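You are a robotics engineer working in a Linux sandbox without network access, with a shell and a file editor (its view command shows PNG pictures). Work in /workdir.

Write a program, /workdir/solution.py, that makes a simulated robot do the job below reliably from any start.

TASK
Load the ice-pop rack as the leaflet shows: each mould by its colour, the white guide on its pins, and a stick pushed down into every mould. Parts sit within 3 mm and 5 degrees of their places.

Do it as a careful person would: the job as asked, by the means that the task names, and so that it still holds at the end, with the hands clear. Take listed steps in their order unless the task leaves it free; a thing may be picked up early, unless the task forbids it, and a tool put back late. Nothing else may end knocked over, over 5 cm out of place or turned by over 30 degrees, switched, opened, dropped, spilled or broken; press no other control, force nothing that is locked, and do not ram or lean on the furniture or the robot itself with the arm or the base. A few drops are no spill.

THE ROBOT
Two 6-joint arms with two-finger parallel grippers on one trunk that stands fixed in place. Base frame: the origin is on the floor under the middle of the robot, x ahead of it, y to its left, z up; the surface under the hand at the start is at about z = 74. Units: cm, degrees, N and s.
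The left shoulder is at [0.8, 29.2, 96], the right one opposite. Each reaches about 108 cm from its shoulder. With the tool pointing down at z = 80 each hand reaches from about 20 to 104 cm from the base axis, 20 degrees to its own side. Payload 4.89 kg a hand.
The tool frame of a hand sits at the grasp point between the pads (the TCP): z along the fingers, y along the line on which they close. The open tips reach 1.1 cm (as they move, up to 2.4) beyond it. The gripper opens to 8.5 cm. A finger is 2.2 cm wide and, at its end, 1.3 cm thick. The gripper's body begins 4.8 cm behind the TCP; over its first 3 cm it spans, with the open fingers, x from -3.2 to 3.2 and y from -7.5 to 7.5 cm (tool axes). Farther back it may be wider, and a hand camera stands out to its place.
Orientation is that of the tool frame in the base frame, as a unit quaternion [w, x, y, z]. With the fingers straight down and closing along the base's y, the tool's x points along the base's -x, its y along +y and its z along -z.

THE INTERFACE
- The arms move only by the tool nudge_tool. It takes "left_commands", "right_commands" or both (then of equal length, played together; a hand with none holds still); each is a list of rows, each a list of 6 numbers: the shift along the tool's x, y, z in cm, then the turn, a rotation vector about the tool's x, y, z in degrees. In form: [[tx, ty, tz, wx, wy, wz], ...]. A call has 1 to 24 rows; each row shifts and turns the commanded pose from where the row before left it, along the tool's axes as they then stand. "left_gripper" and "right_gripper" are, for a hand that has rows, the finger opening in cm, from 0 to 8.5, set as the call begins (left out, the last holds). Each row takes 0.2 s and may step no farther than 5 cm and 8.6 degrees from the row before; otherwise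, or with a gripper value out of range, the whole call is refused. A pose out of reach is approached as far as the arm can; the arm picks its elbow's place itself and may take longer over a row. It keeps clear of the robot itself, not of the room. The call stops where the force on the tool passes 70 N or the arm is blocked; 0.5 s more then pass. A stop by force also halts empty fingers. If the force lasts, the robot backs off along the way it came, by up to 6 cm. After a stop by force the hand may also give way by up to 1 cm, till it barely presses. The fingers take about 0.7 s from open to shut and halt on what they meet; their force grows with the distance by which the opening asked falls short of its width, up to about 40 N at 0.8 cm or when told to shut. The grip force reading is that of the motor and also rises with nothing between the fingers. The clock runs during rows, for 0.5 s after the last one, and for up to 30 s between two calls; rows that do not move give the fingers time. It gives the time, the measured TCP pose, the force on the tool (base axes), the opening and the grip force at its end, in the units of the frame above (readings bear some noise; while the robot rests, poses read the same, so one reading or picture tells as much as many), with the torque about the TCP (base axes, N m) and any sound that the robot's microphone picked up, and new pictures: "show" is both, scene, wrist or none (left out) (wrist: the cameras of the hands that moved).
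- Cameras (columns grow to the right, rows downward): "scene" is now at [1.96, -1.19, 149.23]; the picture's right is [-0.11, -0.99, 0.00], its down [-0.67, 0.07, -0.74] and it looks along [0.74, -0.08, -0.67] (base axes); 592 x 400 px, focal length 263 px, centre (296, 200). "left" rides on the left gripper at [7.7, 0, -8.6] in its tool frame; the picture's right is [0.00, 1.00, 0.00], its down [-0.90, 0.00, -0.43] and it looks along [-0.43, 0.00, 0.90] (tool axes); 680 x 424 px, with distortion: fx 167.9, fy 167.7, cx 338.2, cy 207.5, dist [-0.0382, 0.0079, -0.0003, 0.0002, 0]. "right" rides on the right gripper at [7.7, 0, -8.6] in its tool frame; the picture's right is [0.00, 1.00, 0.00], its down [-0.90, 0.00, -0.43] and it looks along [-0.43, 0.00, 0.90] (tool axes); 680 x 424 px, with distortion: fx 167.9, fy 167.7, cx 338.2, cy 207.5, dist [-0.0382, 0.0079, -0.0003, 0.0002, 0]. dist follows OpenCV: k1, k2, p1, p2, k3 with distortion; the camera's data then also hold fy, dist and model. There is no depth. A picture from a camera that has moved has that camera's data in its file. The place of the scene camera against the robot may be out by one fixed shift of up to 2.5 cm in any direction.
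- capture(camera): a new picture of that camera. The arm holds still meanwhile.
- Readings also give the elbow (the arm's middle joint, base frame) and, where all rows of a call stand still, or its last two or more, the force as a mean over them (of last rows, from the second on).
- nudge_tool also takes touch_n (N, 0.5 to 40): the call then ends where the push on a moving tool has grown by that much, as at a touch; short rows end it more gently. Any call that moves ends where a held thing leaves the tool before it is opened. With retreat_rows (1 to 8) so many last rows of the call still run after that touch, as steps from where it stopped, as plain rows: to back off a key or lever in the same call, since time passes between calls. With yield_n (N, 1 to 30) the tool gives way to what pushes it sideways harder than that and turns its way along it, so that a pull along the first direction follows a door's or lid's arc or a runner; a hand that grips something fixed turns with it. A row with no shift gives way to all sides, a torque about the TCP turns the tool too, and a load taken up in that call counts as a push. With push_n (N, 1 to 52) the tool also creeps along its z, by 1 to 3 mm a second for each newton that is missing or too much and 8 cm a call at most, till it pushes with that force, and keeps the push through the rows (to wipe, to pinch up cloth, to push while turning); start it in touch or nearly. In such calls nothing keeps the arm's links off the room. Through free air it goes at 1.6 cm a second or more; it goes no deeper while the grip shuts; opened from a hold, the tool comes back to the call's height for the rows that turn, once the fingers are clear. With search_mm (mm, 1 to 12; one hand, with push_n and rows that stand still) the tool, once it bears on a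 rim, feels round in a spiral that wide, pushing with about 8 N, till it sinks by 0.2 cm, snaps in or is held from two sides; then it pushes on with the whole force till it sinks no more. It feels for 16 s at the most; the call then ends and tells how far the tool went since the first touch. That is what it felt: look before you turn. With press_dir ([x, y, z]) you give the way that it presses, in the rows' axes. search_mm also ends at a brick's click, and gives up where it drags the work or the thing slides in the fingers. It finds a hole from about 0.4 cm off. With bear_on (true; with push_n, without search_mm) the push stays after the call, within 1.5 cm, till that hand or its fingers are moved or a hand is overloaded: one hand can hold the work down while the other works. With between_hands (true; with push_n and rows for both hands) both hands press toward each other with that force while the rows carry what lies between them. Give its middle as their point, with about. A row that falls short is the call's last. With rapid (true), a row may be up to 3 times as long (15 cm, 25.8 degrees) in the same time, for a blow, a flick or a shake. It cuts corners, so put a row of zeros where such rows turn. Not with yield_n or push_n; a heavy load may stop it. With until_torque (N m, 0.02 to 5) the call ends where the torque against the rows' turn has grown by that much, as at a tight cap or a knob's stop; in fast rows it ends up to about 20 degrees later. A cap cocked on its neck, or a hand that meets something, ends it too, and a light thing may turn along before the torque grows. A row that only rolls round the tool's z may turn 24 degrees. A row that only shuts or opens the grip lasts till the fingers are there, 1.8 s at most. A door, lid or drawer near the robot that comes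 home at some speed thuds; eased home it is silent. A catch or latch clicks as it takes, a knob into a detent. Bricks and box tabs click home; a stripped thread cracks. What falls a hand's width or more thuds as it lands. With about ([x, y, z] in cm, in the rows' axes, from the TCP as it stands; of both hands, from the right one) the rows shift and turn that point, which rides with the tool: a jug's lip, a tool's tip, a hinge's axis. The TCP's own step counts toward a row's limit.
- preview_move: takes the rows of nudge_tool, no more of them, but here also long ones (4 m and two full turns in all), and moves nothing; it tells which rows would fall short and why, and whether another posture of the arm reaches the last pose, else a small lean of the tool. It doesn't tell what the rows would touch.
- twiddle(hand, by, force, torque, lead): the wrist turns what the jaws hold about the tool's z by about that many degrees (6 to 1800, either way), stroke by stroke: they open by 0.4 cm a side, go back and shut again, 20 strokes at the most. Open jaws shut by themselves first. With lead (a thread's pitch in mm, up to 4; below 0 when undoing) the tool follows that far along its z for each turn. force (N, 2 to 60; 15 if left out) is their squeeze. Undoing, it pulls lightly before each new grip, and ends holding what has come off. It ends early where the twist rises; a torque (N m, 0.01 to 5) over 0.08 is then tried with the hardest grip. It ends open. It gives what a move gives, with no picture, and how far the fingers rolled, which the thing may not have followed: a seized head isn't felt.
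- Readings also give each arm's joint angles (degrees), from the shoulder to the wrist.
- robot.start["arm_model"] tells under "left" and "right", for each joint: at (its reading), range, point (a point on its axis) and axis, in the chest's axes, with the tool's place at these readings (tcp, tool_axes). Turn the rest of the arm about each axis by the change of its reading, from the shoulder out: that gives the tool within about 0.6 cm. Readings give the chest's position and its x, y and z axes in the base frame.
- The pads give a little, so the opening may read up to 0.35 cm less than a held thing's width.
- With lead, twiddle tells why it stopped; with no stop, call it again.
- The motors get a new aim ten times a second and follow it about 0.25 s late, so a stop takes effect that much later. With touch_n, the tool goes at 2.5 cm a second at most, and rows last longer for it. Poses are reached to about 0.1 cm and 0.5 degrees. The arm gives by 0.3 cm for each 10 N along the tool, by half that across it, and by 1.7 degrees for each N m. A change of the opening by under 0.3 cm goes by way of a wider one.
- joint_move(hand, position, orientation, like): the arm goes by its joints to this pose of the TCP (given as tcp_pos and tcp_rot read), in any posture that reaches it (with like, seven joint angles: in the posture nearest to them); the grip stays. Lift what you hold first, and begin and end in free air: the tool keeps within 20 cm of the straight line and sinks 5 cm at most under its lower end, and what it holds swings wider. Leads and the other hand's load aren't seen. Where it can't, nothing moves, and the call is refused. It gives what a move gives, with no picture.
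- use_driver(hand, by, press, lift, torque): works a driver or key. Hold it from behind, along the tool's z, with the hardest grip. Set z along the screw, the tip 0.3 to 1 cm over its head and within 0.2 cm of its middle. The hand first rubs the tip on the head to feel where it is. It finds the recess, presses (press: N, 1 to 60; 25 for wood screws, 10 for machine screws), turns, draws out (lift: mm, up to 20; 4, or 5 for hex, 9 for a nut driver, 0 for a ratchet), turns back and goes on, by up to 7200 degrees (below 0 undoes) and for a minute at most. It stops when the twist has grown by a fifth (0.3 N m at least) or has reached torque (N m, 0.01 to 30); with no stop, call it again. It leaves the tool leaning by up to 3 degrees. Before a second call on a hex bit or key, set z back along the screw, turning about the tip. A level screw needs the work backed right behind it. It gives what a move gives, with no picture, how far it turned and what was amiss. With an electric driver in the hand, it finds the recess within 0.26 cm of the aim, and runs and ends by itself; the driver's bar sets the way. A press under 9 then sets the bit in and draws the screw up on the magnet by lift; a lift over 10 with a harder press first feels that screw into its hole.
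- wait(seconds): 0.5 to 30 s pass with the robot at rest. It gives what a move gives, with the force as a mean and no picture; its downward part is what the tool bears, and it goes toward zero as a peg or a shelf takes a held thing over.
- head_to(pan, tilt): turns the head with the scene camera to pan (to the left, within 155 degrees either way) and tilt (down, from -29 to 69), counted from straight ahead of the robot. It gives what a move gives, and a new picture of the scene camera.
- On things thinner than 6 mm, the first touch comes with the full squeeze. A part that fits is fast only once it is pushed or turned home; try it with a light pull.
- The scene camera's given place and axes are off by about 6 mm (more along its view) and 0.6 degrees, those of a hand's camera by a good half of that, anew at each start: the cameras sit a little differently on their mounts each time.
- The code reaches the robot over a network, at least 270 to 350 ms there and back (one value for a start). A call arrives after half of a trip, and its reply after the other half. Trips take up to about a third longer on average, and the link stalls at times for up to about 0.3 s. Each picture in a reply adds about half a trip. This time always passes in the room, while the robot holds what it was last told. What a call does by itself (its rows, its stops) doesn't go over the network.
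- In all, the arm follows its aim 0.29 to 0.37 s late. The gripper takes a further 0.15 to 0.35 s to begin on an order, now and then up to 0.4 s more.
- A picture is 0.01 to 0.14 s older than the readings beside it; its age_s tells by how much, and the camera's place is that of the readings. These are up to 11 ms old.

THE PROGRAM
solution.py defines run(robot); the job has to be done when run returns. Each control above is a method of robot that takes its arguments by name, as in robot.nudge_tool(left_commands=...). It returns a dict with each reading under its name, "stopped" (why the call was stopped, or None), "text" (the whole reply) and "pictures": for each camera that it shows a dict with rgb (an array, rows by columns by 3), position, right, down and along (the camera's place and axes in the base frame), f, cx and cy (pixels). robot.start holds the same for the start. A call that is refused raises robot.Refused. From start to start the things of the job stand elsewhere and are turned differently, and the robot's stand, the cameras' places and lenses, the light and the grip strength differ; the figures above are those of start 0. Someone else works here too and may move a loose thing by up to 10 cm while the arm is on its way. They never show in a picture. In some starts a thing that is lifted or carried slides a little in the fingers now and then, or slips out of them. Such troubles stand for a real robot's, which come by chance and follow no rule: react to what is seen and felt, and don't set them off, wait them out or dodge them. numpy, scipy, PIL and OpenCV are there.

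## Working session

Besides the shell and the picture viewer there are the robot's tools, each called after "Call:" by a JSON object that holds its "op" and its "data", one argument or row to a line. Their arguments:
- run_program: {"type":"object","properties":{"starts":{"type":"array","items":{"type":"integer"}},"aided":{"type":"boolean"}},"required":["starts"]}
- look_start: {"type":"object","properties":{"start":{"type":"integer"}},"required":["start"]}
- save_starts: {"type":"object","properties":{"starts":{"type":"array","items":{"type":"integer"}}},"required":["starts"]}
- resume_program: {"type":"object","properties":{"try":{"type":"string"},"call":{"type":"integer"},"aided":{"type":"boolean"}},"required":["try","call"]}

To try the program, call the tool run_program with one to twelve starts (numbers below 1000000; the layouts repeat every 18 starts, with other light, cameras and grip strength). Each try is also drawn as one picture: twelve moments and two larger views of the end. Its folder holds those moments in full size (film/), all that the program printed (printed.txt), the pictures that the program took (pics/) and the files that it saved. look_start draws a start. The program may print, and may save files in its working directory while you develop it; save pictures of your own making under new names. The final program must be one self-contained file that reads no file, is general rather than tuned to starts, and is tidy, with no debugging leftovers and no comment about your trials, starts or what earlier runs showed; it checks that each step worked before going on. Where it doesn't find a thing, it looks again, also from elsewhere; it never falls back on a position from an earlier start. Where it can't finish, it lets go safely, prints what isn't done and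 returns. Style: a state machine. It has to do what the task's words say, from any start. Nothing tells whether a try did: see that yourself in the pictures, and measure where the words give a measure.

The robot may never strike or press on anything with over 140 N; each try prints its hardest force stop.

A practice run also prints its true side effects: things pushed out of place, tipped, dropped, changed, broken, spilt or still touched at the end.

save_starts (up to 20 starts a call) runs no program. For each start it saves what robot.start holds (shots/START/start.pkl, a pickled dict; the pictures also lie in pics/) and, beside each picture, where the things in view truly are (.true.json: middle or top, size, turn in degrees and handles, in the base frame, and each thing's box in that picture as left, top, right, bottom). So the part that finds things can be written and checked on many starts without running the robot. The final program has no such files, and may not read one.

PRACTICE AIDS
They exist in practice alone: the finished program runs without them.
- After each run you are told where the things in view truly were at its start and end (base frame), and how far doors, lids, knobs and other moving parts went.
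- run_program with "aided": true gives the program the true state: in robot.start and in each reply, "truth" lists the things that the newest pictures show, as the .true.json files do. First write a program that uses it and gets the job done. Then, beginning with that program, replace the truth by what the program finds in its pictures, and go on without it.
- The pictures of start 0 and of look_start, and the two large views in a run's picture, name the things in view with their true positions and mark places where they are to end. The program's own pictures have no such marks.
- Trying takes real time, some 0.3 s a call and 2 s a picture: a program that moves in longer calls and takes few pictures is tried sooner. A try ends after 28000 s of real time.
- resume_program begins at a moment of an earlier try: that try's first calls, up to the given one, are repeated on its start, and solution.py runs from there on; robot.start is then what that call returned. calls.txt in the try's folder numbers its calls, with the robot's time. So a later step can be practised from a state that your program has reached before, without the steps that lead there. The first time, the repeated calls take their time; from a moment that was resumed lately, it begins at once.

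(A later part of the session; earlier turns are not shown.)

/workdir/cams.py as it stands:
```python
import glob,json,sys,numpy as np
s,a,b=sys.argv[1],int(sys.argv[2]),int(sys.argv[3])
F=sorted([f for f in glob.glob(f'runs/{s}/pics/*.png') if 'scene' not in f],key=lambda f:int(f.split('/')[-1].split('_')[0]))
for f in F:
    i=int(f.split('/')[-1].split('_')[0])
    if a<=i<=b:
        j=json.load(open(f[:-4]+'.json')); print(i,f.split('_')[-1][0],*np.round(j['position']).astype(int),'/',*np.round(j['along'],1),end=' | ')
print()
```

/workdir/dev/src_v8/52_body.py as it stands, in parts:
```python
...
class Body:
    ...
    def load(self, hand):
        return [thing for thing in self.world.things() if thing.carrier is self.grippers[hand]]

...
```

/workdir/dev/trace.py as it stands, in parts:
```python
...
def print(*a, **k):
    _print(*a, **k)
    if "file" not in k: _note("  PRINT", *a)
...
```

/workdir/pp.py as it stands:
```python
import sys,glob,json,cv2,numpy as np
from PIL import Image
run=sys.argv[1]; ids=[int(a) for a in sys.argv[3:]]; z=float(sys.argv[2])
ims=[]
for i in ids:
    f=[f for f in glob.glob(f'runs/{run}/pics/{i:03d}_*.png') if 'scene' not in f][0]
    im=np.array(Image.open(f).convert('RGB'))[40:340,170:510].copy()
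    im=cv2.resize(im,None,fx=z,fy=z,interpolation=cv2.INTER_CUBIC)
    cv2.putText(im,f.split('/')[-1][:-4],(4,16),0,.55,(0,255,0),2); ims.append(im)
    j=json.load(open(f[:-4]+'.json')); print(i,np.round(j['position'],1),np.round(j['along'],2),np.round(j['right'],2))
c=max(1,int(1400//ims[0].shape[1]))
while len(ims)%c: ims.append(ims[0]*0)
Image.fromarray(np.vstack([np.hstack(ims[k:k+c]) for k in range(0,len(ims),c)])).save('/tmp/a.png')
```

View /tmp/a157.png

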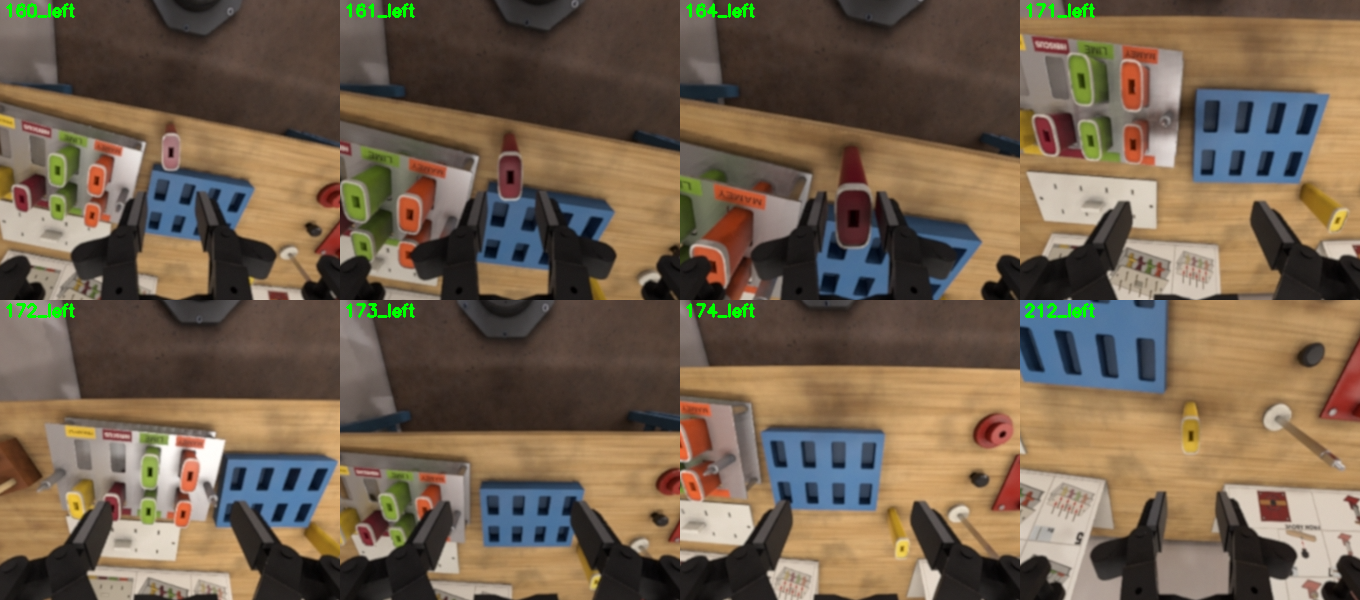

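```bash
cd /workdir; cat src/40_plan.py
```

```text
# ------------------------------------------------------------------------------ planning

LOOK_HEIGHT = 19.0        # the least of an empty hand that looks round
STRANGER_HEIGHT = 19.0    # assumed for whatever stands on the table and is not of this job
RELAY_COST = 4.0          # of setting a thing down on the way, to take it anew
RECKLESS_COST = 30.0      # a way to a thing that is astray isn't taken from here on
BLAME_COST = 2.5          # of a grasp like one that has failed on the same thing
LIFT_OFF = 1.2            # a thing is lifted so far before it goes anywhere
BARE_X = 6.3              # where the guide is bare, between its handle and its outer slots


@dataclass
class Hold:
    """A family of grasps: one for each hand, side, tilt and twist."""
    grip: float           # the point between the pads, above the thing's foot
    back: float           # the tool's origin behind that point
    cost: float = 0.0
    tilts: tuple = tuple(range(-55, 56, 5))
    twists: tuple = (0,)
    low: bool = False     # for a thing that lies: back is the height of the pads' lowest corner over its middle


@dataclass
class Handling:
    """How a kind of thing is held and carried."""
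    holds: tuple
    play: float           # the open fingers' room
    sideways: float       # the cost of closing along the longer side
    look: float           # the hand's height over its grip for the last look
    carry: float          # the foot's height above the table
    hover: float          # the foot's height over its entry for the last look
    touch: float          # N
    weight: float         # N


FAR_TILTS = tuple(side * tilt for side in (-1, 1) for tilt in np.arange(30, 51, 2.5))
PRESS_TILTS = (-30, -15, 15, 30, 45, 60)
LOW_TILTS = tuple(side * tilt for side in (-1, 1) for tilt in (*range(40, 80, 5), *range(80, 141, 10)))


def low_holds(back, grips):
    return tuple(Hold(grip, back, 1.5 * rank, LOW_TILTS, low=True) for rank, grip in enumerate(grips))


HANDLING = {
    "mould": Handling((Hold(9.1, 0.5), *low_holds(-0.8, (8.4, 6.8, 4.5, 2.0))),
                      play=1.3, sideways=4, look=6.0, carry=13.4, hover=1.2, touch=4.0, weight=1.0),
    "guide": Handling((Hold(2.4, 1.1, twists=(0, -8, 8, -16, 16)), Hold(2.6, 1.6, 1.5, FAR_TILTS, range(-24, 25, 8))),
                      play=2.0, sideways=-3, look=7.0, carry=13.4, hover=1.2, touch=5.0, weight=2.0),
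    "stick": Handling((Hold(10.4, 1.6), *low_holds(0.3, (10.4, 8.9, 7.3, 5.7))),
                      play=1.3, sideways=5, look=5.5, carry=16.8, hover=2.2, touch=3.0, weight=0.0),
}
ENTRIES = {"mould": SIZE["rack"][2], "guide": PIN_TOP, "stick": GUIDE_SEAT + SIZE["guide"][2]}


def way_up(pose):
    """Along a thing that may stand in a hole, else straight up."""
    return pose.R[:, 2] if pose.lean < STANDING else UP


def exit_path(way, aside, step):
    """Shifts that lead out of a tight place: a little way up, aside, and on up."""
    level = np.linspace(np.zeros(3), aside, 1 + math.ceil(np.linalg.norm(aside) / step))
    return LIFT_OFF * way + np.vstack([level, aside + np.arange(step, 10, step)[:, None] * way])


@dataclass
class Grasp:
    """A hold on a thing: tool is the tool's pose in the thing's frame, carry its height on the way.

    aside is the level shift that takes the thing out from under another, before it is lifted.
    """
    hand: str
    tool: Pose
    grip: float
    width: float
    opening: float
    carry: float
    low: bool
    cost: float
    aside: tuple = (0, 0, 0)

    def on(self, pose):
        return pose @ self.tool

    def way(self, pose):
        """The way in and out, between the pads."""
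        way, across = way_up(pose), self.on(pose).R[:, 1]
        return unit(way - across * (way @ across))

    def over(self, pose):
        tool, way = self.on(pose), self.way(pose)
        return tool.shifted(way * max(self.carry - tool.p[2], 2) / max(way[2], 0.5))

    def resemblance(self, other):
        """In how many respects two grasps are alike: the way they come, and the spot where they pinch what lies."""
        same_way = self.hand == other.hand and np.linalg.norm(rotvec_of(self.tool.R.T @ other.tool.R)) < 12
        same_spot = self.low and other.low and self.width > 0 and (self.grip, self.width) == (other.grip, other.width)
        return int(same_way) + int(same_spot)


@dataclass
class Transfer:
    """A thing's way to a place in the rack or on the table; it slides the last bit if let go short."""
    thing: Thing
    grasp: Grasp
    goal: Thing
    cost: float
    short: float = 0.0
    tries: int = 0

    def tool_for(self, height, offset=(0, 0)):
        """The tool's pose that has the held thing over its goal, its foot at that height."""
        over = (self.goal.pose @ Pose((*offset, 0))).raised(height - self.seat + self.short)
        return over @ self.thing.local.inverse()

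    @property
    def seat(self):
        """The height of the thing's foot above the table where it is let go."""
        return self.goal.pose.p[2] - TABLE_Z + self.short

    @property
    def entry(self):
        """The height at which the foot meets something if it is off its aim."""
        return ENTRIES[self.thing.kind] if self.goal.carrier else self.seat

    @property
    def ends_lying(self):
        return self.goal.carrier is None and (self.thing.kind == "stick" or self.goal.pose.lean > STANDING)


@functools.cache
def grasps_of(kind):
    """Every way to hold a thing with the pads on two of its sides."""
    size, how, grasps = HANDLE if kind == "guide" else SIZE[kind], HANDLING[kind], []
    for hold in how.holds:
        for hand, yaw, tilt, twist in itertools.product(HANDS, (0, 90, 180, 270), hold.tilts, hold.twists):
            lengthwise = yaw % 180 != 0
            width, axes = size[0] if lengthwise else size[1], tool_axes(yaw + twist, tilt)
            if hold.low:
                inward = unit(axes[:, 2] * [1, 1, 0])
                corner = axes @ (np.sign(axes[:, 0] @ inward) * FINGER_WIDTH / 2, 0, finger_reach(width))
                offset, cost = corner + hold.back * inward, abs(abs(tilt) - 50) / 12
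            else:
                offset, cost = hold.back * axes[:, 2], (tilt / 20) ** 2 + 0.03 * abs(tilt) + abs(twist) / 6
                cost += lengthwise * how.sideways - min(how.sideways, 0)
            tool, cost = Pose(hold.grip * UP - offset, axes), cost + hold.cost + 0.04 * max(0, -tilt)
            if lengthwise or not (twist or (hold.low and kind == "stick")):
                carry = TABLE_Z + how.carry + tool.p[2]
                grasps.append(Grasp(hand, tool, hold.grip, width, width + how.play, carry, hold.low, cost))
    return grasps


class Space:
    """The room as the arms have to know it."""

    def __init__(self, arms, table, boxes):
        self.arms, self.table, self.boxes = arms, table, boxes

    def gaps(self, balls):
        """The least distances of the balls from known things, the wall and strange things."""
        centres, radii = balls[:, :3], balls[:, 3]
        heights = centres[:, 2] - radii - TABLE_Z
        low = heights < STRANGER_HEIGHT + 3
        known = wall = strange = np.inf
        if low.any():
            known = min((self.boxes.distance(centres[low]) - radii[low]).min(), heights.min())
        if self.table:
            wall = (centres[:, 1] - radii).min() - self.table.wall
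        if self.table and low.any():
            beside = self.table.from_strangers(centres[low]) - radii[low]
            strange = np.maximum(beside, heights[low] - STRANGER_HEIGHT).min()
        return known, wall, strange

    def check(self, hand, pose, opening, least=0.1):
        """The cost of a hand's pose and its joint angles; the cost is infinite where it can't be."""
        solution = self.arms[hand].solve(pose)
        if solution is None:
            return np.inf, None
        angles, links = solution
        balls = hand_balls(opening)
        known, wall, strange = self.gaps(np.c_[pose(balls[:, :3]), balls[:, 3]])
        arm_known, arm_wall, arm_strange = self.gaps(links)
        known, wall, strange = min(known, arm_known - 0.3), min(wall, arm_wall), min(strange, arm_strange)
        if known < least or wall < 0.5:
            return np.inf, angles
        cost = 3 * max(0, 0.7 - known) + 2 * max(0, 2.0 - wall) + 2 * max(0, 1.5 - strange)
        cramped = max(0, 26 - angles[2]) / 5 + max(0, abs(angles[4] - 90) - 55) / 4 + max(0, abs(angles[5]) - 150) / 20
        return cost + cramped, angles

    def visit_cost(self, grasp, pose):
        """The cost of coming down with that grasp to a thing at that pose."""
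        tool, over = grasp.on(pose), grasp.over(pose)
        if self.arms[grasp.hand].solve(over) is None:
            return np.inf
        cost, low = self.check(grasp.hand, tool, grasp.opening)
        if not np.isfinite(cost):
            return cost
        cost = max(cost, self.check(grasp.hand, tool, grasp.width)[0])
        extra, high = self.check(grasp.hand, over, grasp.opening)
        return np.inf if abs(high[5] - low[5]) > 90 else cost + extra / 2

    def picks(self, kind, pose, limit=np.inf, blamed=()):
        """The grasps that can take a thing from its pose, with their costs, the cheapest first."""
        picks = [(g.cost + self.visit_cost(g, pose) + BLAME_COST * sum(map(g.resemblance, blamed)), g)
                 for g in grasps_of(kind) if g.cost < limit and (pose.lean > ASKEW or not g.low)]
        if pose.lean > ASKEW:
            asides = self.asides(kind, pose)
            picks = [self.thread(cost, grasp, pose, asides) for cost, grasp in picks if cost < limit]
        return sorted((pick for pick in picks if pick[0] < limit), key=lambda pick: pick[0])

    def asides(self, kind, pose):
        """The shortest level shifts after which a thing can be lifted without catching on anything over it."""
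        balls = block(pose, SIZE[kind]).balls()
        resting = self.boxes.gaps(balls, np.zeros((1, 3)))
        least = np.where(resting < -0.3, -FAR, np.minimum(resting - 0.15, 0.5))

        def frees(aside):
            return (self.boxes.gaps(balls, exit_path(way_up(pose), aside, 0.5)) >= least).all()

        if frees(np.zeros(3)):
            return [(0, 0, 0)]
        shifts = (tuple(by * turn_z(heading)[:, 0]) for by in (1.5, 3, 5, 7.5, 10) for heading in range(0, 360, 30))
        return list(itertools.islice(filter(frees, shifts), 8))

    def thread(self, cost, grasp, pose, asides):
        """The pick with its ways in and out checked: the latter by the first of the asides that the hand can take."""
        tool, way = grasp.on(pose), grasp.way(pose)

        def clearance(opening, aside):
            balls = hand_balls(opening)
            balls = np.c_[tool(balls[:, :3]), balls[:, 3]]
            low = balls[:, 2] - balls[:, 3] < TABLE_Z + LOOK_HEIGHT - 3
            return self.boxes.gaps(balls[low], exit_path(way, aside, 1.2)).min() if low.any() else np.inf

        way_in = clearance(grasp.opening, np.zeros(3))
        for aside in asides if way_in > 0.2 else ():
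            least, extra = way_in, 0
            if any(aside):
                least = min(way_in, clearance(grasp.width, aside))
                extra = np.linalg.norm(aside) / 4 + self.visit_cost(grasp, pose.shifted(LIFT_OFF * way + aside)) / 2
            if least > 0.2 and np.isfinite(extra):
                return cost + extra + 3 * max(0, 0.7 - least), replace(grasp, aside=aside)
        return np.inf, grasp

    def presses(self, thing, blamed):
        """Like picks, for the shut fingers that press on a thing from above to drag it."""
        pose, size, picks = thing.pose, SIZE[thing.kind], []
        rise = np.abs(pose.R[2, :2]) @ size[:2] / 2 + 0.3
        grips = np.linspace(1.2, size[2] - 1.2, 5)
        for hand, grip, yaw, tilt in itertools.product(HANDS, grips, range(0, 360, 20), PRESS_TILTS):
            axes, corner = tool_axes(yaw, tilt), (np.sign(tilt) * FINGER_WIDTH / 2, 0, finger_reach(0))
            tool = Pose(pose(grip * UP) + rise * UP - axes @ corner, axes)
            cost = abs(tilt) / 25 + abs(grip - size[2] / 2) / 3 + abs(wrap(yaw)) / 180
            grasp = Grasp(hand, pose.inverse() @ tool, grip, 0, 0, TABLE_Z + LOOK_HEIGHT + 2, True, cost)
            cost += self.visit_cost(grasp, pose) + BLAME_COST * sum(map(grasp.resemblance, blamed))
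            picks.append((cost, grasp))
        return sorted((pick for pick in picks if np.isfinite(pick[0])), key=lambda pick: pick[0])[:60]

    def floor(self, points):
        """The height of the table, or of the known thing on it, under each point."""
        eye = points[0] + FAR / 2 * UP
        rays = unit(points - eye)
        return np.maximum(eye[2] + self.boxes.ranges(eye, rays) * rays[:, 2], TABLE_Z)

    def slides(self, thing):
        """Where a thing that lies can be dragged to without meeting anything or falling, the nearest first."""
        balls, middle = thing.boxes()[0].balls(), thing.pose([SIZE[thing.kind][2] / 2 * UP])

        def margins(shift):
            centres = balls[:, :3] + shift
            return np.array([(self.boxes.distance(centres + 0.5 * UP) - balls[:, 3]).min(),
                             self.table.from_edges(centres).min() - 3,
                             self.table.from_strangers(centres).min() - 3,
                             self.floor(middle + shift)[0] - self.floor(middle)[0] + 1])

        least, shifts = np.minimum(margins(0) - 0.1, (0.3, 0, 0, 0)), []
        for heading in range(0, 360, 30):
            way = [length * turn_z(heading) @ unit(thing.pose.R[:, 2] * [1, 1, 0]) for length in range(1, 17)]
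            shifts += list(itertools.takewhile(lambda shift: (margins(shift) >= least).all(), way))[3::4]
        return [Thing("place", thing.pose.shifted(shift)) for shift in sorted(shifts, key=np.linalg.norm)]

    def beds(self, thing):
        """Level places where a thing can be laid, with the same side up as now, the handiest first."""
        size, side, beds = SIZE[thing.kind], int(np.abs(thing.pose.R[2, :2]).argmax()), []
        points = Grid((52, -56), (100, 44), 3.0).points(TABLE_Z).reshape(-1, 3)
        points = sorted(points, key=lambda point: min(math.dist(point, arm.base) for arm in self.arms.values()))
        for axes in laid(np.arange(0, 360, 45), [90] * 8, [90 * side] * 8):
            flat, found = Pose(size[side] / 2 * UP, axes) @ Pose(-size[2] / 2 * UP), []
            under = Box(block(flat, size).pose, np.array(size) / 2 + 1.2).lattice(5)
            for point in points:
                if len(found) < 6 and all(math.dist(point[:2], other[:2]) > 10 for other in found):
                    floor = self.floor(under + point)
                    if (np.ptp(floor) < 0.7 and self.table.from_edges(under + point).min() > 2
                            and self.table.from_strangers(under + point).min() > 2):
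                        found.append(np.r_[point[:2], floor.max()])
            beds += [Thing("place", flat.shifted(point)) for point in found]
        return beds

    def best_transfer(self, thing, picks, goals, limit=np.inf):
        """The cheapest of the picks that can also set the thing down at a goal; of seats, best the first."""
        best = None
        extras = [1.5 * rank if goal.carrier else RELAY_COST * (1 + (goal.pose.lean > STANDING))
                  for rank, goal in enumerate(goals)]
        for (cost, grasp), (extra, goal) in itertools.product(picks, zip(extras, goals)):
            shorts = (0, 2, 4) if grasp.low and thing.kind == "stick" and goal.carrier else (0,)
            for local, short in itertools.product(both_ways(goal.local), shorts) if cost + extra < limit else ():
                place = replace(goal, local=local)
                total = cost + extra + 1.5 * short + abs(grasp.on(place.pose).yaw) / 180
                total += self.visit_cost(grasp, place.pose.raised(short))
                if total < limit and not grasp.width:
                    total += self.check(grasp.hand, grasp.on(between(thing.pose, place.pose, 0.5)), 0)[0]
                if total < limit:
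                    best, limit = Transfer(thing, grasp, place, total, short), total
        return best

    def free_spots(self, kind, count=24):
        """Places on the bare table where a thing has room to stand, well apart, the handiest first."""
        points = Grid((50, -60), (106, 40), 2.0).points(TABLE_Z).reshape(-1, 3)
        spots, yaw = [], 90 if kind == "guide" else 0
        outline = oblong(SIZE[kind], 1, ANY, (9, 5), span=1).at(upright(0, 0, 0, yaw)).points
        for point in points[np.argsort(np.linalg.norm(points[:, :2] - (75, -10), axis=1))]:
            rim = np.vstack([outline + point, point + UP])
            if (len(spots) < count and all(np.linalg.norm(point - spot.pose.p) > 5 for spot in spots)
                    and self.table.from_edges(rim).min() > 2.5 and self.table.from_strangers(rim).min() > 3
                    and self.boxes.distance(rim).min() > 2.0):
                spots.append(Thing("place", upright(*point, yaw)))
        return spots

    def best_relay(self, thing, picks, stops, later, goals, limit=np.inf):
        """The first leg of the cheapest way over one of the stops; later is the space of the second."""
        best = None
        for stop in stops:
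            first = self.best_transfer(thing, picks, [stop], limit)
            left = limit - first.cost if first else 0
            second = later.best_transfer(thing, later.picks(thing.kind, stop.pose, left), goals, left)
            if second:
                limit = first.cost + second.cost
                best = replace(first, cost=limit)
        return best

    def vantage(self, target, hands=HANDS, yaw=0, distance=22):
        """The hand and pose from which a hand camera sees the target best, or None."""
        best, lowest = None, np.inf
        for hand, swing, tilt, slant, extra in itertools.product(
                hands, (0, -20, 20, -40, 40), (0, 15, 30, 45), (5, -10, 22), (0, 6, 14)):
            cost = abs(swing) / 15 + tilt / 15 + abs(slant - 5) / 15 + extra / 4
            axes = tool_axes(yaw + swing, tilt)
            pose = Pose(target - axes @ (CAMERA_AT + (distance + extra) * turn([0, -slant, 0])[:, 2]), axes)
            if cost < lowest and pose.p[2] > TABLE_Z + LOOK_HEIGHT:
                cost += self.check(hand, pose, FULL_OPENING, least=1.5)[0]
                if cost < lowest:
                    best, lowest = (hand, pose), cost
        return best

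    def route(self, hand, start, end, balls):
        """Poses that lead the hand, with its balls, from start to end through free air, or None."""
        base = self.arms[hand].base
        routes = [[start, end]]
        for inward, lift in ((0, 4), (8, 0), (0, 8), (8, 5), (18, 3), (28, 8)):
            shift = [lift * UP + inward * unit((base - p.p) * [1, 1, 0]) for p in (start, end)]
            away = np.array([0, inward / 2 if hand == "right" else 0, 0])
            routes.append([start, start.shifted(shift[0] + away), end.shifted(shift[1] + away), end])
        best, lowest = None, np.inf
        for rank, corners in enumerate(routes):
            for rounds in (0, -1, 1):
                poses = []
                for k, (a, b) in enumerate(zip(corners, corners[1:])):
                    poses += glide(a, b, rounds=rounds if k == len(corners) // 2 - 1 else 0)
                cost = rank + self._route_cost(hand, [start] + poses, balls)
                if cost < lowest:
                    best, lowest = poses, cost
                if np.isfinite(cost):
                    break
            if lowest <= rank + 1:
                break
        return best

    def _route_cost(self, hand, poses, balls):
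        poses = poses[:1] + [p for a, b in zip(poses, poses[1:]) for p in (between(a, b, 0.5), b)]
        solutions = [self.arms[hand].solve(p, least_bend=9) for p in poses]
        if any(s is None for s in solutions[1:]):
            return np.inf
        if np.abs(np.diff([s[0][5] for s in solutions if s is not None])).max(initial=0) > 90:
            return np.inf
        gaps = np.array([self.gaps(np.vstack([np.c_[p(balls[:, :3]), balls[:, 3]], s[1]]))
                         for p, s in zip(poses, solutions) if s is not None])
        allowed = np.min([gaps[0] - 0.2, np.maximum(gaps[-1] - 0.2, (0, 0.3, -FAR)), (0.9, 1.5, 1.5)], 0)
        short = np.maximum(allowed - gaps.min(0), 0)
        return np.inf if short[:2].any() else 3 * short[2]


def between(start, end, share, rounds=0):
    """A pose on the way. The turn is split into one about the vertical and the rest, so that
    an upright load stays upright."""
    swing = wrap(end.yaw - start.yaw) + 360 * rounds
    rest = rotvec_of((turn_z(swing) @ start.R).T @ end.R)
    return Pose(start.p + share * (end.p - start.p), turn_z(share * swing) @ start.R @ turn(share * rest))


def glide(start, end, step=4.6, rounds=0):
    """Poses, one for each row, from start to end with a soft start and stop."""
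    angle = 100 * np.linalg.norm(rotvec_of(start.R.T @ between(start, end, 0.01, rounds).R))
    work = max(np.linalg.norm(end.p - start.p) / step, angle / 7.4)
    weights = np.ones(math.ceil(work + 1) if work > 0.5 else 1)
    weights[[0, -1]] = 0.5
    return [between(start, end, share, rounds) for share in np.cumsum(weights) / weights.sum()]


class Planner:
    """Chooses what to move next, and how."""

    def __init__(self, world, arms):
        self.world, self.arms = world, arms
        self.blamed = collections.defaultdict(list)

    def space(self, without=(), extra=()):
        return Space(self.arms, self.world.table, self.world.boxes(without, extra))

    def blame(self, transfer):
        self.blamed[transfer.thing].append(transfer.grasp)

    def stops(self, thing):
        """Where a thing can be stood on the table."""
        return self.space([thing]).free_spots(thing.kind)

    def plan(self, steps):
        """The next transfer: of a thing that is astray if there is a way, else in the leaflet's order."""
        kind = steps[0][0].kind
        steps = [[thing for thing in step if thing.pose] for step in steps if step[0].kind == kind]
        astray = [thing for thing in steps[0] if thing.pose.lean > ASKEW and kind != "guide"]
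        transfer = self.early_transfer() if kind == "mould" else None
        for thing in astray:
            transfer = transfer or self.rescue(thing)
        for step in steps:
            transfer = transfer or self.next_transfer([thing for thing in step if thing not in astray])
        return transfer

    def next_transfer(self, things, limit=np.inf):
        """The best way on for one of the things: straight into the rack, or first stood on the table."""
        best = None
        for relayed, thing in itertools.product((False, True), things):
            if limit < (RELAY_COST + 2 if relayed else 1) or (relayed and thing.kind == "stick"):
                continue
            space, seats = self.space([thing]), self.world.seats(thing, self.world.rack)
            picks = space.picks(thing.kind, thing.pose, limit, self.blamed[thing])
            way = (space.best_relay(thing, picks, self.stops(thing), space, seats, limit) if relayed
                   else space.best_transfer(thing, picks, seats, limit))
            best, limit = (way, way.cost) if way else (best, limit)
        return best

    def rescue(self, thing):
        """The best way on for a thing that is astray. Either end of a stick that lies may become its top."""
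        best, limit, chosen = None, RECKLESS_COST, thing.pose
        flipped = thing.pose @ Pose(SIZE[thing.kind][2] * UP, turn([180, 0, 0]))
        ends = [chosen, flipped] if thing.kind == "stick" and chosen.lean > STANDING else [chosen]
        for way, end in itertools.product(("carry", "lay", "drag"), ends):
            thing.put(end)
            if way == "carry":
                transfer = self.next_transfer([thing], limit)
            else:
                transfer = self.shift(thing, way == "drag", limit) if limit > 2 * RELAY_COST + 2 else None
            if transfer:
                best, limit, chosen = transfer, transfer.cost, end
        thing.put(chosen)
        return best

    def shift(self, thing, dragged, limit):
        """A way to drag a thing that lies, or to lay it down, where it can be taken well."""
        space, blamed = self.space([thing]), self.blamed[thing]
        goals = self.world.seats(thing, self.world.rack) + (self.stops(thing)[:12] if thing.kind == "mould" else [])
        beds = space.beds(thing)
        if dragged:
            presses = space.presses(thing, blamed)
            return space.best_relay(thing, presses, space.slides(thing), space, goals + beds[::3], limit)
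        return space.best_relay(thing, space.picks(thing.kind, thing.pose, limit, blamed), beds, space, goals, limit)

    def early_transfer(self):
        """Where the loaded rack would bar the arm from the guide, a move of it to a better spot."""
        world, guide = self.world, self.world.guide
        loaded = [block(world.rack.pose @ upright(x, y, MOULD_SEAT, 90), SIZE["mould"]) for x, y in PLACES]
        later, now = self.space([guide] + world.moulds, loaded), self.space([guide])
        if guide.pose is None or later.picks("guide", guide.pose):
            return None
        picks = now.picks("guide", guide.pose, blamed=self.blamed[guide])
        return now.best_relay(guide, picks, self.stops(guide), later, world.seats(guide, world.rack))

    def way_back(self, transfer):
        """A way to set down a thing that is held, or None."""
        thing = transfer.thing
        return self.space([thing]).best_transfer(thing, [(0, transfer.grasp)], self.stops(thing))

    def lookout(self, transfer):
        """Where a thing is carried to: over its goal or, a stick, to where it has bare white behind its tip."""
        thing, grasp, rack = transfer.thing, transfer.grasp, self.world.rack
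        tool = transfer.tool_for(HANDLING[thing.kind].carry)
        if thing.kind != "stick" or transfer.goal.carrier is not rack:
            return tool
        eye, tip, space = tool(CAMERA_AT), tool(thing.local.p), self.space([thing])
        behind = eye + (tip - eye) * (eye[2] - TABLE_Z - transfer.entry) / (eye[2] - tip[2])
        poses = [tool.shifted(rack.pose((x, 0, transfer.entry)) - behind) for x in (-BARE_X, BARE_X)]
        costs = [space.check(grasp.hand, pose, grasp.width)[0] + math.dist(pose.p, tool.p) / 5 for pose in poses]
        return poses[np.argmin(costs)] if np.isfinite(min(costs)) else tool
```

```bash
cd /workdir; ls shots/157/pics; python3 -c "
import json
for t in json.load(open('shots/157/pics/000_scene.true.json')):
    print(t)
" | cut -c1-220 | head -40; python3 cams.py 030_start157 100 171; cat src/50_rig.py src/52_body.py
```

```text
000_left.json
000_left.png
000_left.true.json
000_right.json
000_right.png
000_right.true.json
000_scene.json
000_scene.png
000_scene.true.json
time_s
things
104 l 56 -17 106 / 0.4 -0.0 -0.9 | 106 l 56 -17 99 / 0.4 -0.0 -0.9 | 115 l 56 -17 106 / 0.4 -0.0 -0.9 | 117 r 61 3 106 / 0.4 -0.0 -0.9 | 118 r 60 3 99 / 0.4 -0.0 -0.9 | 122 r 60 3 93 / 0.4 -0.0 -0.9 | 126 r 61 -29 106 / 0.4 -0.0 -0.9 | 128 r 61 -29 107 / 0.4 -0.0 -0.9 | 130 r 61 -29 100 / 0.4 -0.1 -0.9 | 138 r 62 -29 106 / 0.4 -0.0 -0.9 | 139 r 68 8 106 / 0.4 -0.0 -0.9 | 140 r 68 8 99 / 0.4 0.0 -0.9 | 144 r 68 8 93 / 0.4 -0.0 -0.9 | 148 r 62 -23 106 / 0.4 -0.0 -0.9 | 151 r 62 -23 100 / 0.4 -0.0 -0.9 | 157 r 62 -23 105 / 0.4 -0.0 -0.9 | 160 l 50 -4 105 / 0.4 0.1 -0.9 | 161 l 50 -4 98 / 0.4 0.1 -0.9 | 164 l 50 -4 92 / 0.4 0.1 -0.9 | 171 l 64 -6 105 / 0.4 0.0 -0.9 | 

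# ----------------------------------------------------------------------------- the robot

ROWS_PER_CALL = 24


class Rig:
    """The robot, moved through poses of its tools in the base frame."""

    def __init__(self, robot):
        self.robot, self.reading = robot, robot.start
        self.aim = {hand: self.pose(hand) for hand in HANDS}

    def pose(self, hand):
        w, x, y, z = self.reading[f"{hand}_tcp_rot"]
        return Pose(self.reading[f"{hand}_tcp_pos"], Rotation.from_quat([x, y, z, w]).as_matrix())

    def opening(self, hand):
        return self.reading[f"{hand}_opening"]

    def force(self, hand):
        return np.array(self.reading.get(f"{hand}_mean force") or self.reading[f"{hand}_contact_force"])

    @property
    def touched(self):
        """Whether the last move ended at a touch that it was told to stop at."""
        return "row's line" in (self.reading["stopped"] or "")

    def follow(self, hand, poses, rest=0, opening=None, touch=None, look=False):
        """Play a row for each pose and then rest; True where the hand got to the last pose."""
        start = self.aim[hand]
        aims = [start] + poses + (poses[-1:] or [start]) * rest
        steps = [a.inverse() @ b for a, b in zip(aims, aims[1:])]
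        rows = [[round(float(v), 5) for v in (*s.p, *rotvec_of(s.R))] for s in steps]
        options = {f"{hand}_gripper": opening, "touch_n": touch}
        options = {name: float(value) for name, value in options.items() if value is not None}
        while rows:
            batch, rows = rows[:ROWS_PER_CALL], rows[ROWS_PER_CALL:]
            self._nudge(**{f"{hand}_commands": batch}, show="wrist" if look and not rows else "none", **options)
            options.pop(f"{hand}_gripper", None)
            if self.reading["stopped"]:
                break
        return self._track_aim(hand, start, aims[-1], 0.7 * look)

    def _nudge(self, **arguments):
        """One call of the robot; a refused one counts as stopped before its first row."""
        try:
            self.reading = self.robot.nudge_tool(**arguments)
        except self.robot.Refused as refusal:
            print(f"A move was refused: {refusal}")
            self.reading = {**self.reading, "stopped": "refused", "pictures": {}}

    def _track_aim(self, hand, start, end, trust):
        """Keep the aim equal to the robot's commanded pose, which no reading gives."""
        now, stopped = self.pose(hand), self.reading["stopped"]
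        slip = rotvec_of(end.R.T @ now.R)
        if self.touched:
            way = unit(end.p - start.p)
            self.aim[hand] = start.shifted(way * ((now.p - start.p) @ way))
        elif stopped or np.linalg.norm(now.p - end.p) > 2.0 or np.linalg.norm(slip) > 5.0:
            self.aim[hand] = now
        else:
            self.aim[hand] = Pose(end.p + trust * (now.p - end.p), end.R @ turn(trust * slip))
            return True
        return False

    def move(self, hand, pose, step=4.6, **options):
        return self.follow(hand, glide(self.aim[hand], pose, step), **options)

    def sink(self, hand, depths, touch, up=UP):
        """Go straight down, to one of the depths with each row; True where nothing was touched."""
        return self.follow(hand, [self.aim[hand].shifted(-depth * up) for depth in depths], rest=1, touch=touch)

    def rise(self, hand, height, up=UP, **options):
        """Go straight up, gently at first, till the tool is at that height."""
        start = self.aim[hand]
        length = max(0, height - start.p[2]) / max(up[2], 0.5)
        poses = [start.shifted(by * up) for by in (0.2, 0.6, 1.4) if by < length] or [start]
        return self.follow(hand, poses + glide(poses[-1], start.shifted(length * up), step=3.0), **options)

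    def grips(self, hand, width):
        """Whether the shut fingers stand as far apart as a thing of that width keeps them."""
        if self.reading["stopped"] and not self.touched:
            self.follow(hand, [], rest=4)
        return 0.4 * width < self.opening(hand) < width + 0.6

    def set_fingers(self, hand, opening):
        self.follow(hand, [], rest=4, opening=opening)

    def picture(self, hand):
        """The picture that the last move brought, else a new one."""
        if hand not in (self.reading.get("pictures") or {}):
            self.follow(hand, [], rest=2, look=True)
        return self.reading["pictures"][hand]


PARKING = {"left": Pose((40, 45, 108), tool_axes(0, 0)), "right": Pose((31, -35, 120), tool_axes(0, 0))}


class Body:
    """The robot in its world: it travels along planned routes and takes views."""

    def __init__(self, robot, world):
        self.rig, self.world = Rig(robot), world
        self.planner = Planner(world, {hand: Arm(hand, robot.start) for hand in HANDS})
        self.cameras = {hand: Camera(robot.start["pictures"][hand]) for hand in HANDS}
        self.grippers = {hand: Thing("gripper", self.rig.pose(hand)) for hand in HANDS}

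    def load(self, hand):
        return [thing for thing in self.world.things() if thing.carrier is self.grippers[hand]]

    def view(self, hand):
        picture = self.rig.picture(hand)
        self.grippers[hand].put(self.rig.pose(hand))
        return View(picture, self.cameras[hand], self.rig.pose(hand), self.rig.opening(hand))

    def _route(self, hand, start, end, opening):
        load = self.load(hand)
        balls = [hand_balls(round(opening, 1))] + [box.balls() for thing in load for box in thing.boxes(thing.local)]
        return self.planner.space(load).route(hand, start, end, np.vstack(balls))

    def _go(self, hand, pose, opening=None, look=False):
        start, width = self.rig.aim[hand], self.rig.opening(hand) if opening is None else opening
        route = self._route(hand, start, pose, width)
        if route is None:
            legs = [self._route(hand, start, PARKING[hand], width), self._route(hand, PARKING[hand], pose, width)]
            route = None if None in legs else legs[0] + legs[1]
        return route is not None and self.rig.follow(hand, route, rest=2 * look, opening=opening, look=look)

    def park(self, hand):
        return np.linalg.norm(self.rig.pose(hand).p - PARKING[hand].p) < 2 or self._go(hand, PARKING[hand])

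    def travel(self, hand, pose, opening=None, look=False):
        """Take the hand to a pose, once the other one is out of the way; True where it got there."""
        return self.park(HANDS[hand == "left"]) and self._go(hand, pose, opening, look)

    def views_from(self, stations):
        """A view from each empty hand and pose that can be reached."""
        return [self.view(hand) for hand, pose in filter(None, stations)
                if not self.load(hand) and self.travel(hand, pose, FULL_OPENING, look=True)]

    def views_of(self, target, hands=HANDS, yaws=(0,), distance=23):
        space, hands = self.planner.space(), [hand for hand in hands if not self.load(hand)]
        return self.views_from([space.vantage(target, hands, yaw, distance) for yaw in yaws])

    def views_round(self, target, radius, distance, bearing=0):
        """Views of a point from places round it, far enough apart to tell its height."""
        space, hands = self.planner.space(), [hand for hand in HANDS if not self.load(hand)]
        offsets = [turn_z(bearing + angle) @ (radius, 0, 0) for angle in (-45, -135, 135, 45)]
        stations = [space.vantage(target + offset * (0.7, 1, 0), hands, 0, distance) for offset in offsets]
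        return self.views_from(sorted(filter(None, stations), key=lambda station: station[0]))
```

```bash
cd /workdir; python3 cams.py 030_start154 360 520; python3 pp.py 030_start154 1.0 375 379 382 383 384 385 386 387; cp /tmp/a.png /tmp/a154.png
```

```text
360 r 67 -21 108 / 0.7 -0.0 -0.7 | 362 r 67 -25 105 / 0.7 -0.0 -0.7 | 370 r 67 -25 108 / 0.7 -0.0 -0.7 | 371 r 79 -55 106 / 0.8 -0.3 -0.6 | 372 r 79 -55 96 / 0.8 -0.3 -0.6 | 375 r 79 -55 90 / 0.8 -0.3 -0.6 | 379 r 70 -33 106 / 0.8 -0.1 -0.6 | 382 r 82 -39 104 / 0.7 -0.0 -0.8 | 383 r 77 -48 105 / 0.4 0.0 -0.9 | 384 r 71 -32 105 / 0.4 0.0 -0.9 | 385 r 82 -23 105 / 0.4 -0.0 -0.9 | 386 r 86 -42 100 / 0.6 -0.0 -0.8 | 388 r 79 -52 100 / 0.7 0.0 -0.8 | 389 r 72 -42 100 / 0.7 0.0 -0.8 | 390 r 79 -32 99 / 0.7 0.0 -0.8 | 391 r 85 -51 100 / 0.8 0.0 -0.6 | 392 r 85 -51 105 / 0.4 0.0 -0.9 | 393 r 85 -32 105 / 0.4 -0.0 -0.9 | 394 r 85 -33 100 / 0.8 0.0 -0.6 | 395 r 85 -24 97 / 0.8 0.0 -0.6 | 397 r 88 -34 100 / 0.7 0.0 -0.8 | 398 r 80 -24 106 / 0.4 -0.0 -0.9 | 399 r 78 -14 97 / 0.8 -0.0 -0.6 | 400 r 89 -24 106 / 0.8 0.0 -0.6 | 401 r 84 -24 108 / 0.6 0.0 -0.8 | 402 r 79 -9 106 / 0.8 -0.0 -0.6 | 403 r 85 -10 102 / 0.9 0.0 -0.3 | 406 l 54 23 113 / 0.4 -0.0 -0.9 | 407 l 76 23 113 / 0.4 -0.0 -0.9 | 409 r 54 -17 112 / 0.4 0.0 -0.9 | 410 r 76 -17 113 / 0.4 0.0 -0.9 | 411 r 62 -29 109 / 0.4 0.0 -0.9 | 412 r 78 -28 105 / 0.7 -0.0 -0.7 | 413 r 62 3 109 / 0.4 0.0 -0.9 | 414 r 78 3 105 / 0.7 -0.0 -0.7 | 416 l 62 9 109 / 0.4 -0.0 -0.9 | 417 l 78 10 106 / 0.7 0.0 -0.7 | 418 l 62 38 109 / 0.4 0.0 -0.9 | 419 l 78 37 105 / 0.7 0.0 -0.7 | 420 l 83 30 99 / 0.7 0.0 -0.8 | 422 l 76 20 99 / 0.7 -0.0 -0.8 | 423 l 75 30 109 / 0.4 -0.0 -0.9 | 424 l 82 40 109 / 0.4 -0.0 -0.9 | 425 l 81 20 100 / 0.7 0.0 -0.8 | 426 l 71 20 100 / 0.7 0.0 -0.8 | 427 l 77 34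 109 / 0.4 0.0 -0.9 | 428 l 78 34 107 / 0.6 -0.0 -0.8 | 431 r 85 -51 100 / 0.8 0.0 -0.6 | 432 r 85 -51 105 / 0.4 -0.0 -0.9 | 433 r 85 -32 105 / 0.4 -0.0 -0.9 | 434 r 85 -33 100 / 0.8 0.0 -0.6 | 435 r 88 -24 104 / 0.7 -0.0 -0.8 | 436 r 88 -34 100 / 0.7 -0.0 -0.8 | 437 r 81 -25 105 / 0.4 0.0 -0.9 | 438 r 81 -14 104 / 0.6 0.0 -0.8 | 439 r 85 -31 102 / 0.7 0.0 -0.8 | 440 r 83 -31 104 / 0.4 -0.0 -0.9 | 441 r 83 -17 104 / 0.4 -0.0 -0.9 | 442 r 85 -17 102 / 0.7 0.0 -0.8 | 445 l 54 17 112 / 0.4 0.0 -0.9 | 446 l 76 17 113 / 0.4 0.0 -0.9 | 448 r 54 -23 112 / 0.4 -0.0 -0.9 | 449 r 76 -24 113 / 0.4 -0.0 -0.9 | 450 r 62 -36 109 / 0.4 -0.0 -0.9 | 451 r 78 -36 105 / 0.7 -0.0 -0.7 | 452 r 62 -4 108 / 0.4 0.0 -0.9 | 453 r 78 -4 105 / 0.7 0.0 -0.7 | 455 l 62 2 108 / 0.4 -0.0 -0.9 | 456 l 78 3 106 / 0.7 0.0 -0.7 | 457 l 62 30 108 / 0.4 0.0 -0.9 | 458 l 78 31 105 / 0.7 0.0 -0.7 | 459 l 87 8 103 / 0.8 0.0 -0.6 | 461 l 80 -2 103 / 0.8 -0.0 -0.6 | 462 l 84 8 100 / 0.7 0.0 -0.8 | 463 l 91 18 100 / 0.8 -0.0 -0.6 | 464 l 87 12 99 / 0.8 -0.0 -0.6 | 465 l 85 12 102 / 0.8 -0.0 -0.6 | 467 r 90 -2 95 / 0.9 -0.0 -0.3 | 468 r 87 -3 99 / 0.8 0.0 -0.6 | 
375 [ 78.8 -54.6  90.1] [ 0.77 -0.3  -0.57] [ 0.36  0.93 -0.  ]
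379 [ 70.4 -33.3 106.2] [ 0.81 -0.12 -0.57] [ 0.15  0.99 -0.  ]
382 [ 81.5 -38.5 103.5] [ 0.65 -0.   -0.76] [ 0.  1. -0.]
383 [ 77.1 -47.8 104.9] [ 0.43  0.   -0.9 ] [0. 1. 0.]
384 [ 70.8 -32.  105. ] [ 0.43  0.   -0.9 ] [0. 1. 0.]
385 [ 82.  -22.7 104.9] [ 0.43 -0.   -0.9 ] [ 0.  1. -0.]
386 [ 85.8 -42.2  99.7] [ 0.65 -0.   -0.76] [ 0.  1. -0.]Traceback (most recent call last):
  File "/workdir/pp.py", line 6, in <module>
    f=[f for f in glob.glob(f'runs/{run}/pics/{i:03d}_*.png') if 'scene' not in f][0]
      ~~~~~~~~~~~~~~~~~~~~~~~~~~~~~~~~~~~~~~~~~~~~~~~~~~~~~~~~~~~~~~~~~~~~~~~~~~~~^^^
IndexError: list index out of range
```

View /tmp/a154.png

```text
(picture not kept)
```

```bash
cd /workdir; python3 pp.py 030_start154 1.3 375 379 382 385 394 395 397 400 401 >/dev/null; cp /tmp/a.png /tmp/a154.png; python3 -c "
import json
for s in (157,154,158):
  print(s)
  for t in json.load(open(f'shots/{s}/pics/000_scene.true.json'))['things']:
    if 'stick' not in t['name']: print('  ',t['name'],t.get('middle'),t.get('turn'),t.get('size'))
" | cut -c1-160 | head -70
```

```text
157
   ice-pop rack None None [27.0, 16.0, 11.8]
   mamey mould None None [2.4, 5.2, 9.5]
   mamey mould None None [2.4, 5.2, 9.5]
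   lime mould None None [2.4, 5.2, 9.5]
   lime mould None None [2.4, 5.2, 9.5]
   hibiscus mould None None [2.4, 5.2, 9.5]
   hibiscus mould None None [2.4, 5.2, 9.5]
   pineapple mould None None [2.4, 5.2, 9.5]
   pineapple mould None None [2.4, 5.2, 9.5]
154
   ice-pop rack None None [27.0, 16.0, 11.8]
   mamey mould None None [2.4, 5.2, 9.5]
   mamey mould None None [2.4, 5.2, 9.5]
   lime mould None None [2.4, 5.2, 9.5]
   lime mould None None [2.4, 5.2, 9.5]
   hibiscus mould None None [2.4, 5.2, 9.5]
   hibiscus mould None None [2.4, 5.2, 9.5]
   pineapple mould None None [2.4, 5.2, 9.5]
   pineapple mould None None [2.4, 5.2, 9.5]
158
   ice-pop rack None None [27.0, 16.0, 11.8]
   mamey mould None None [2.4, 5.2, 9.5]
   mamey mould None None [2.4, 5.2, 9.5]
   lime mould None None [2.4, 5.2, 9.5]
   lime mould None None [2.4, 5.2, 9.5]
   hibiscus mould None None [2.4, 5.2, 9.5]
   hibiscus mould None None [2.4, 5.2, 9.5]
   pineapple mould None None [2.4, 5.2, 9.5]
   pineapple mould None None [2.4, 5.2, 9.5]
```

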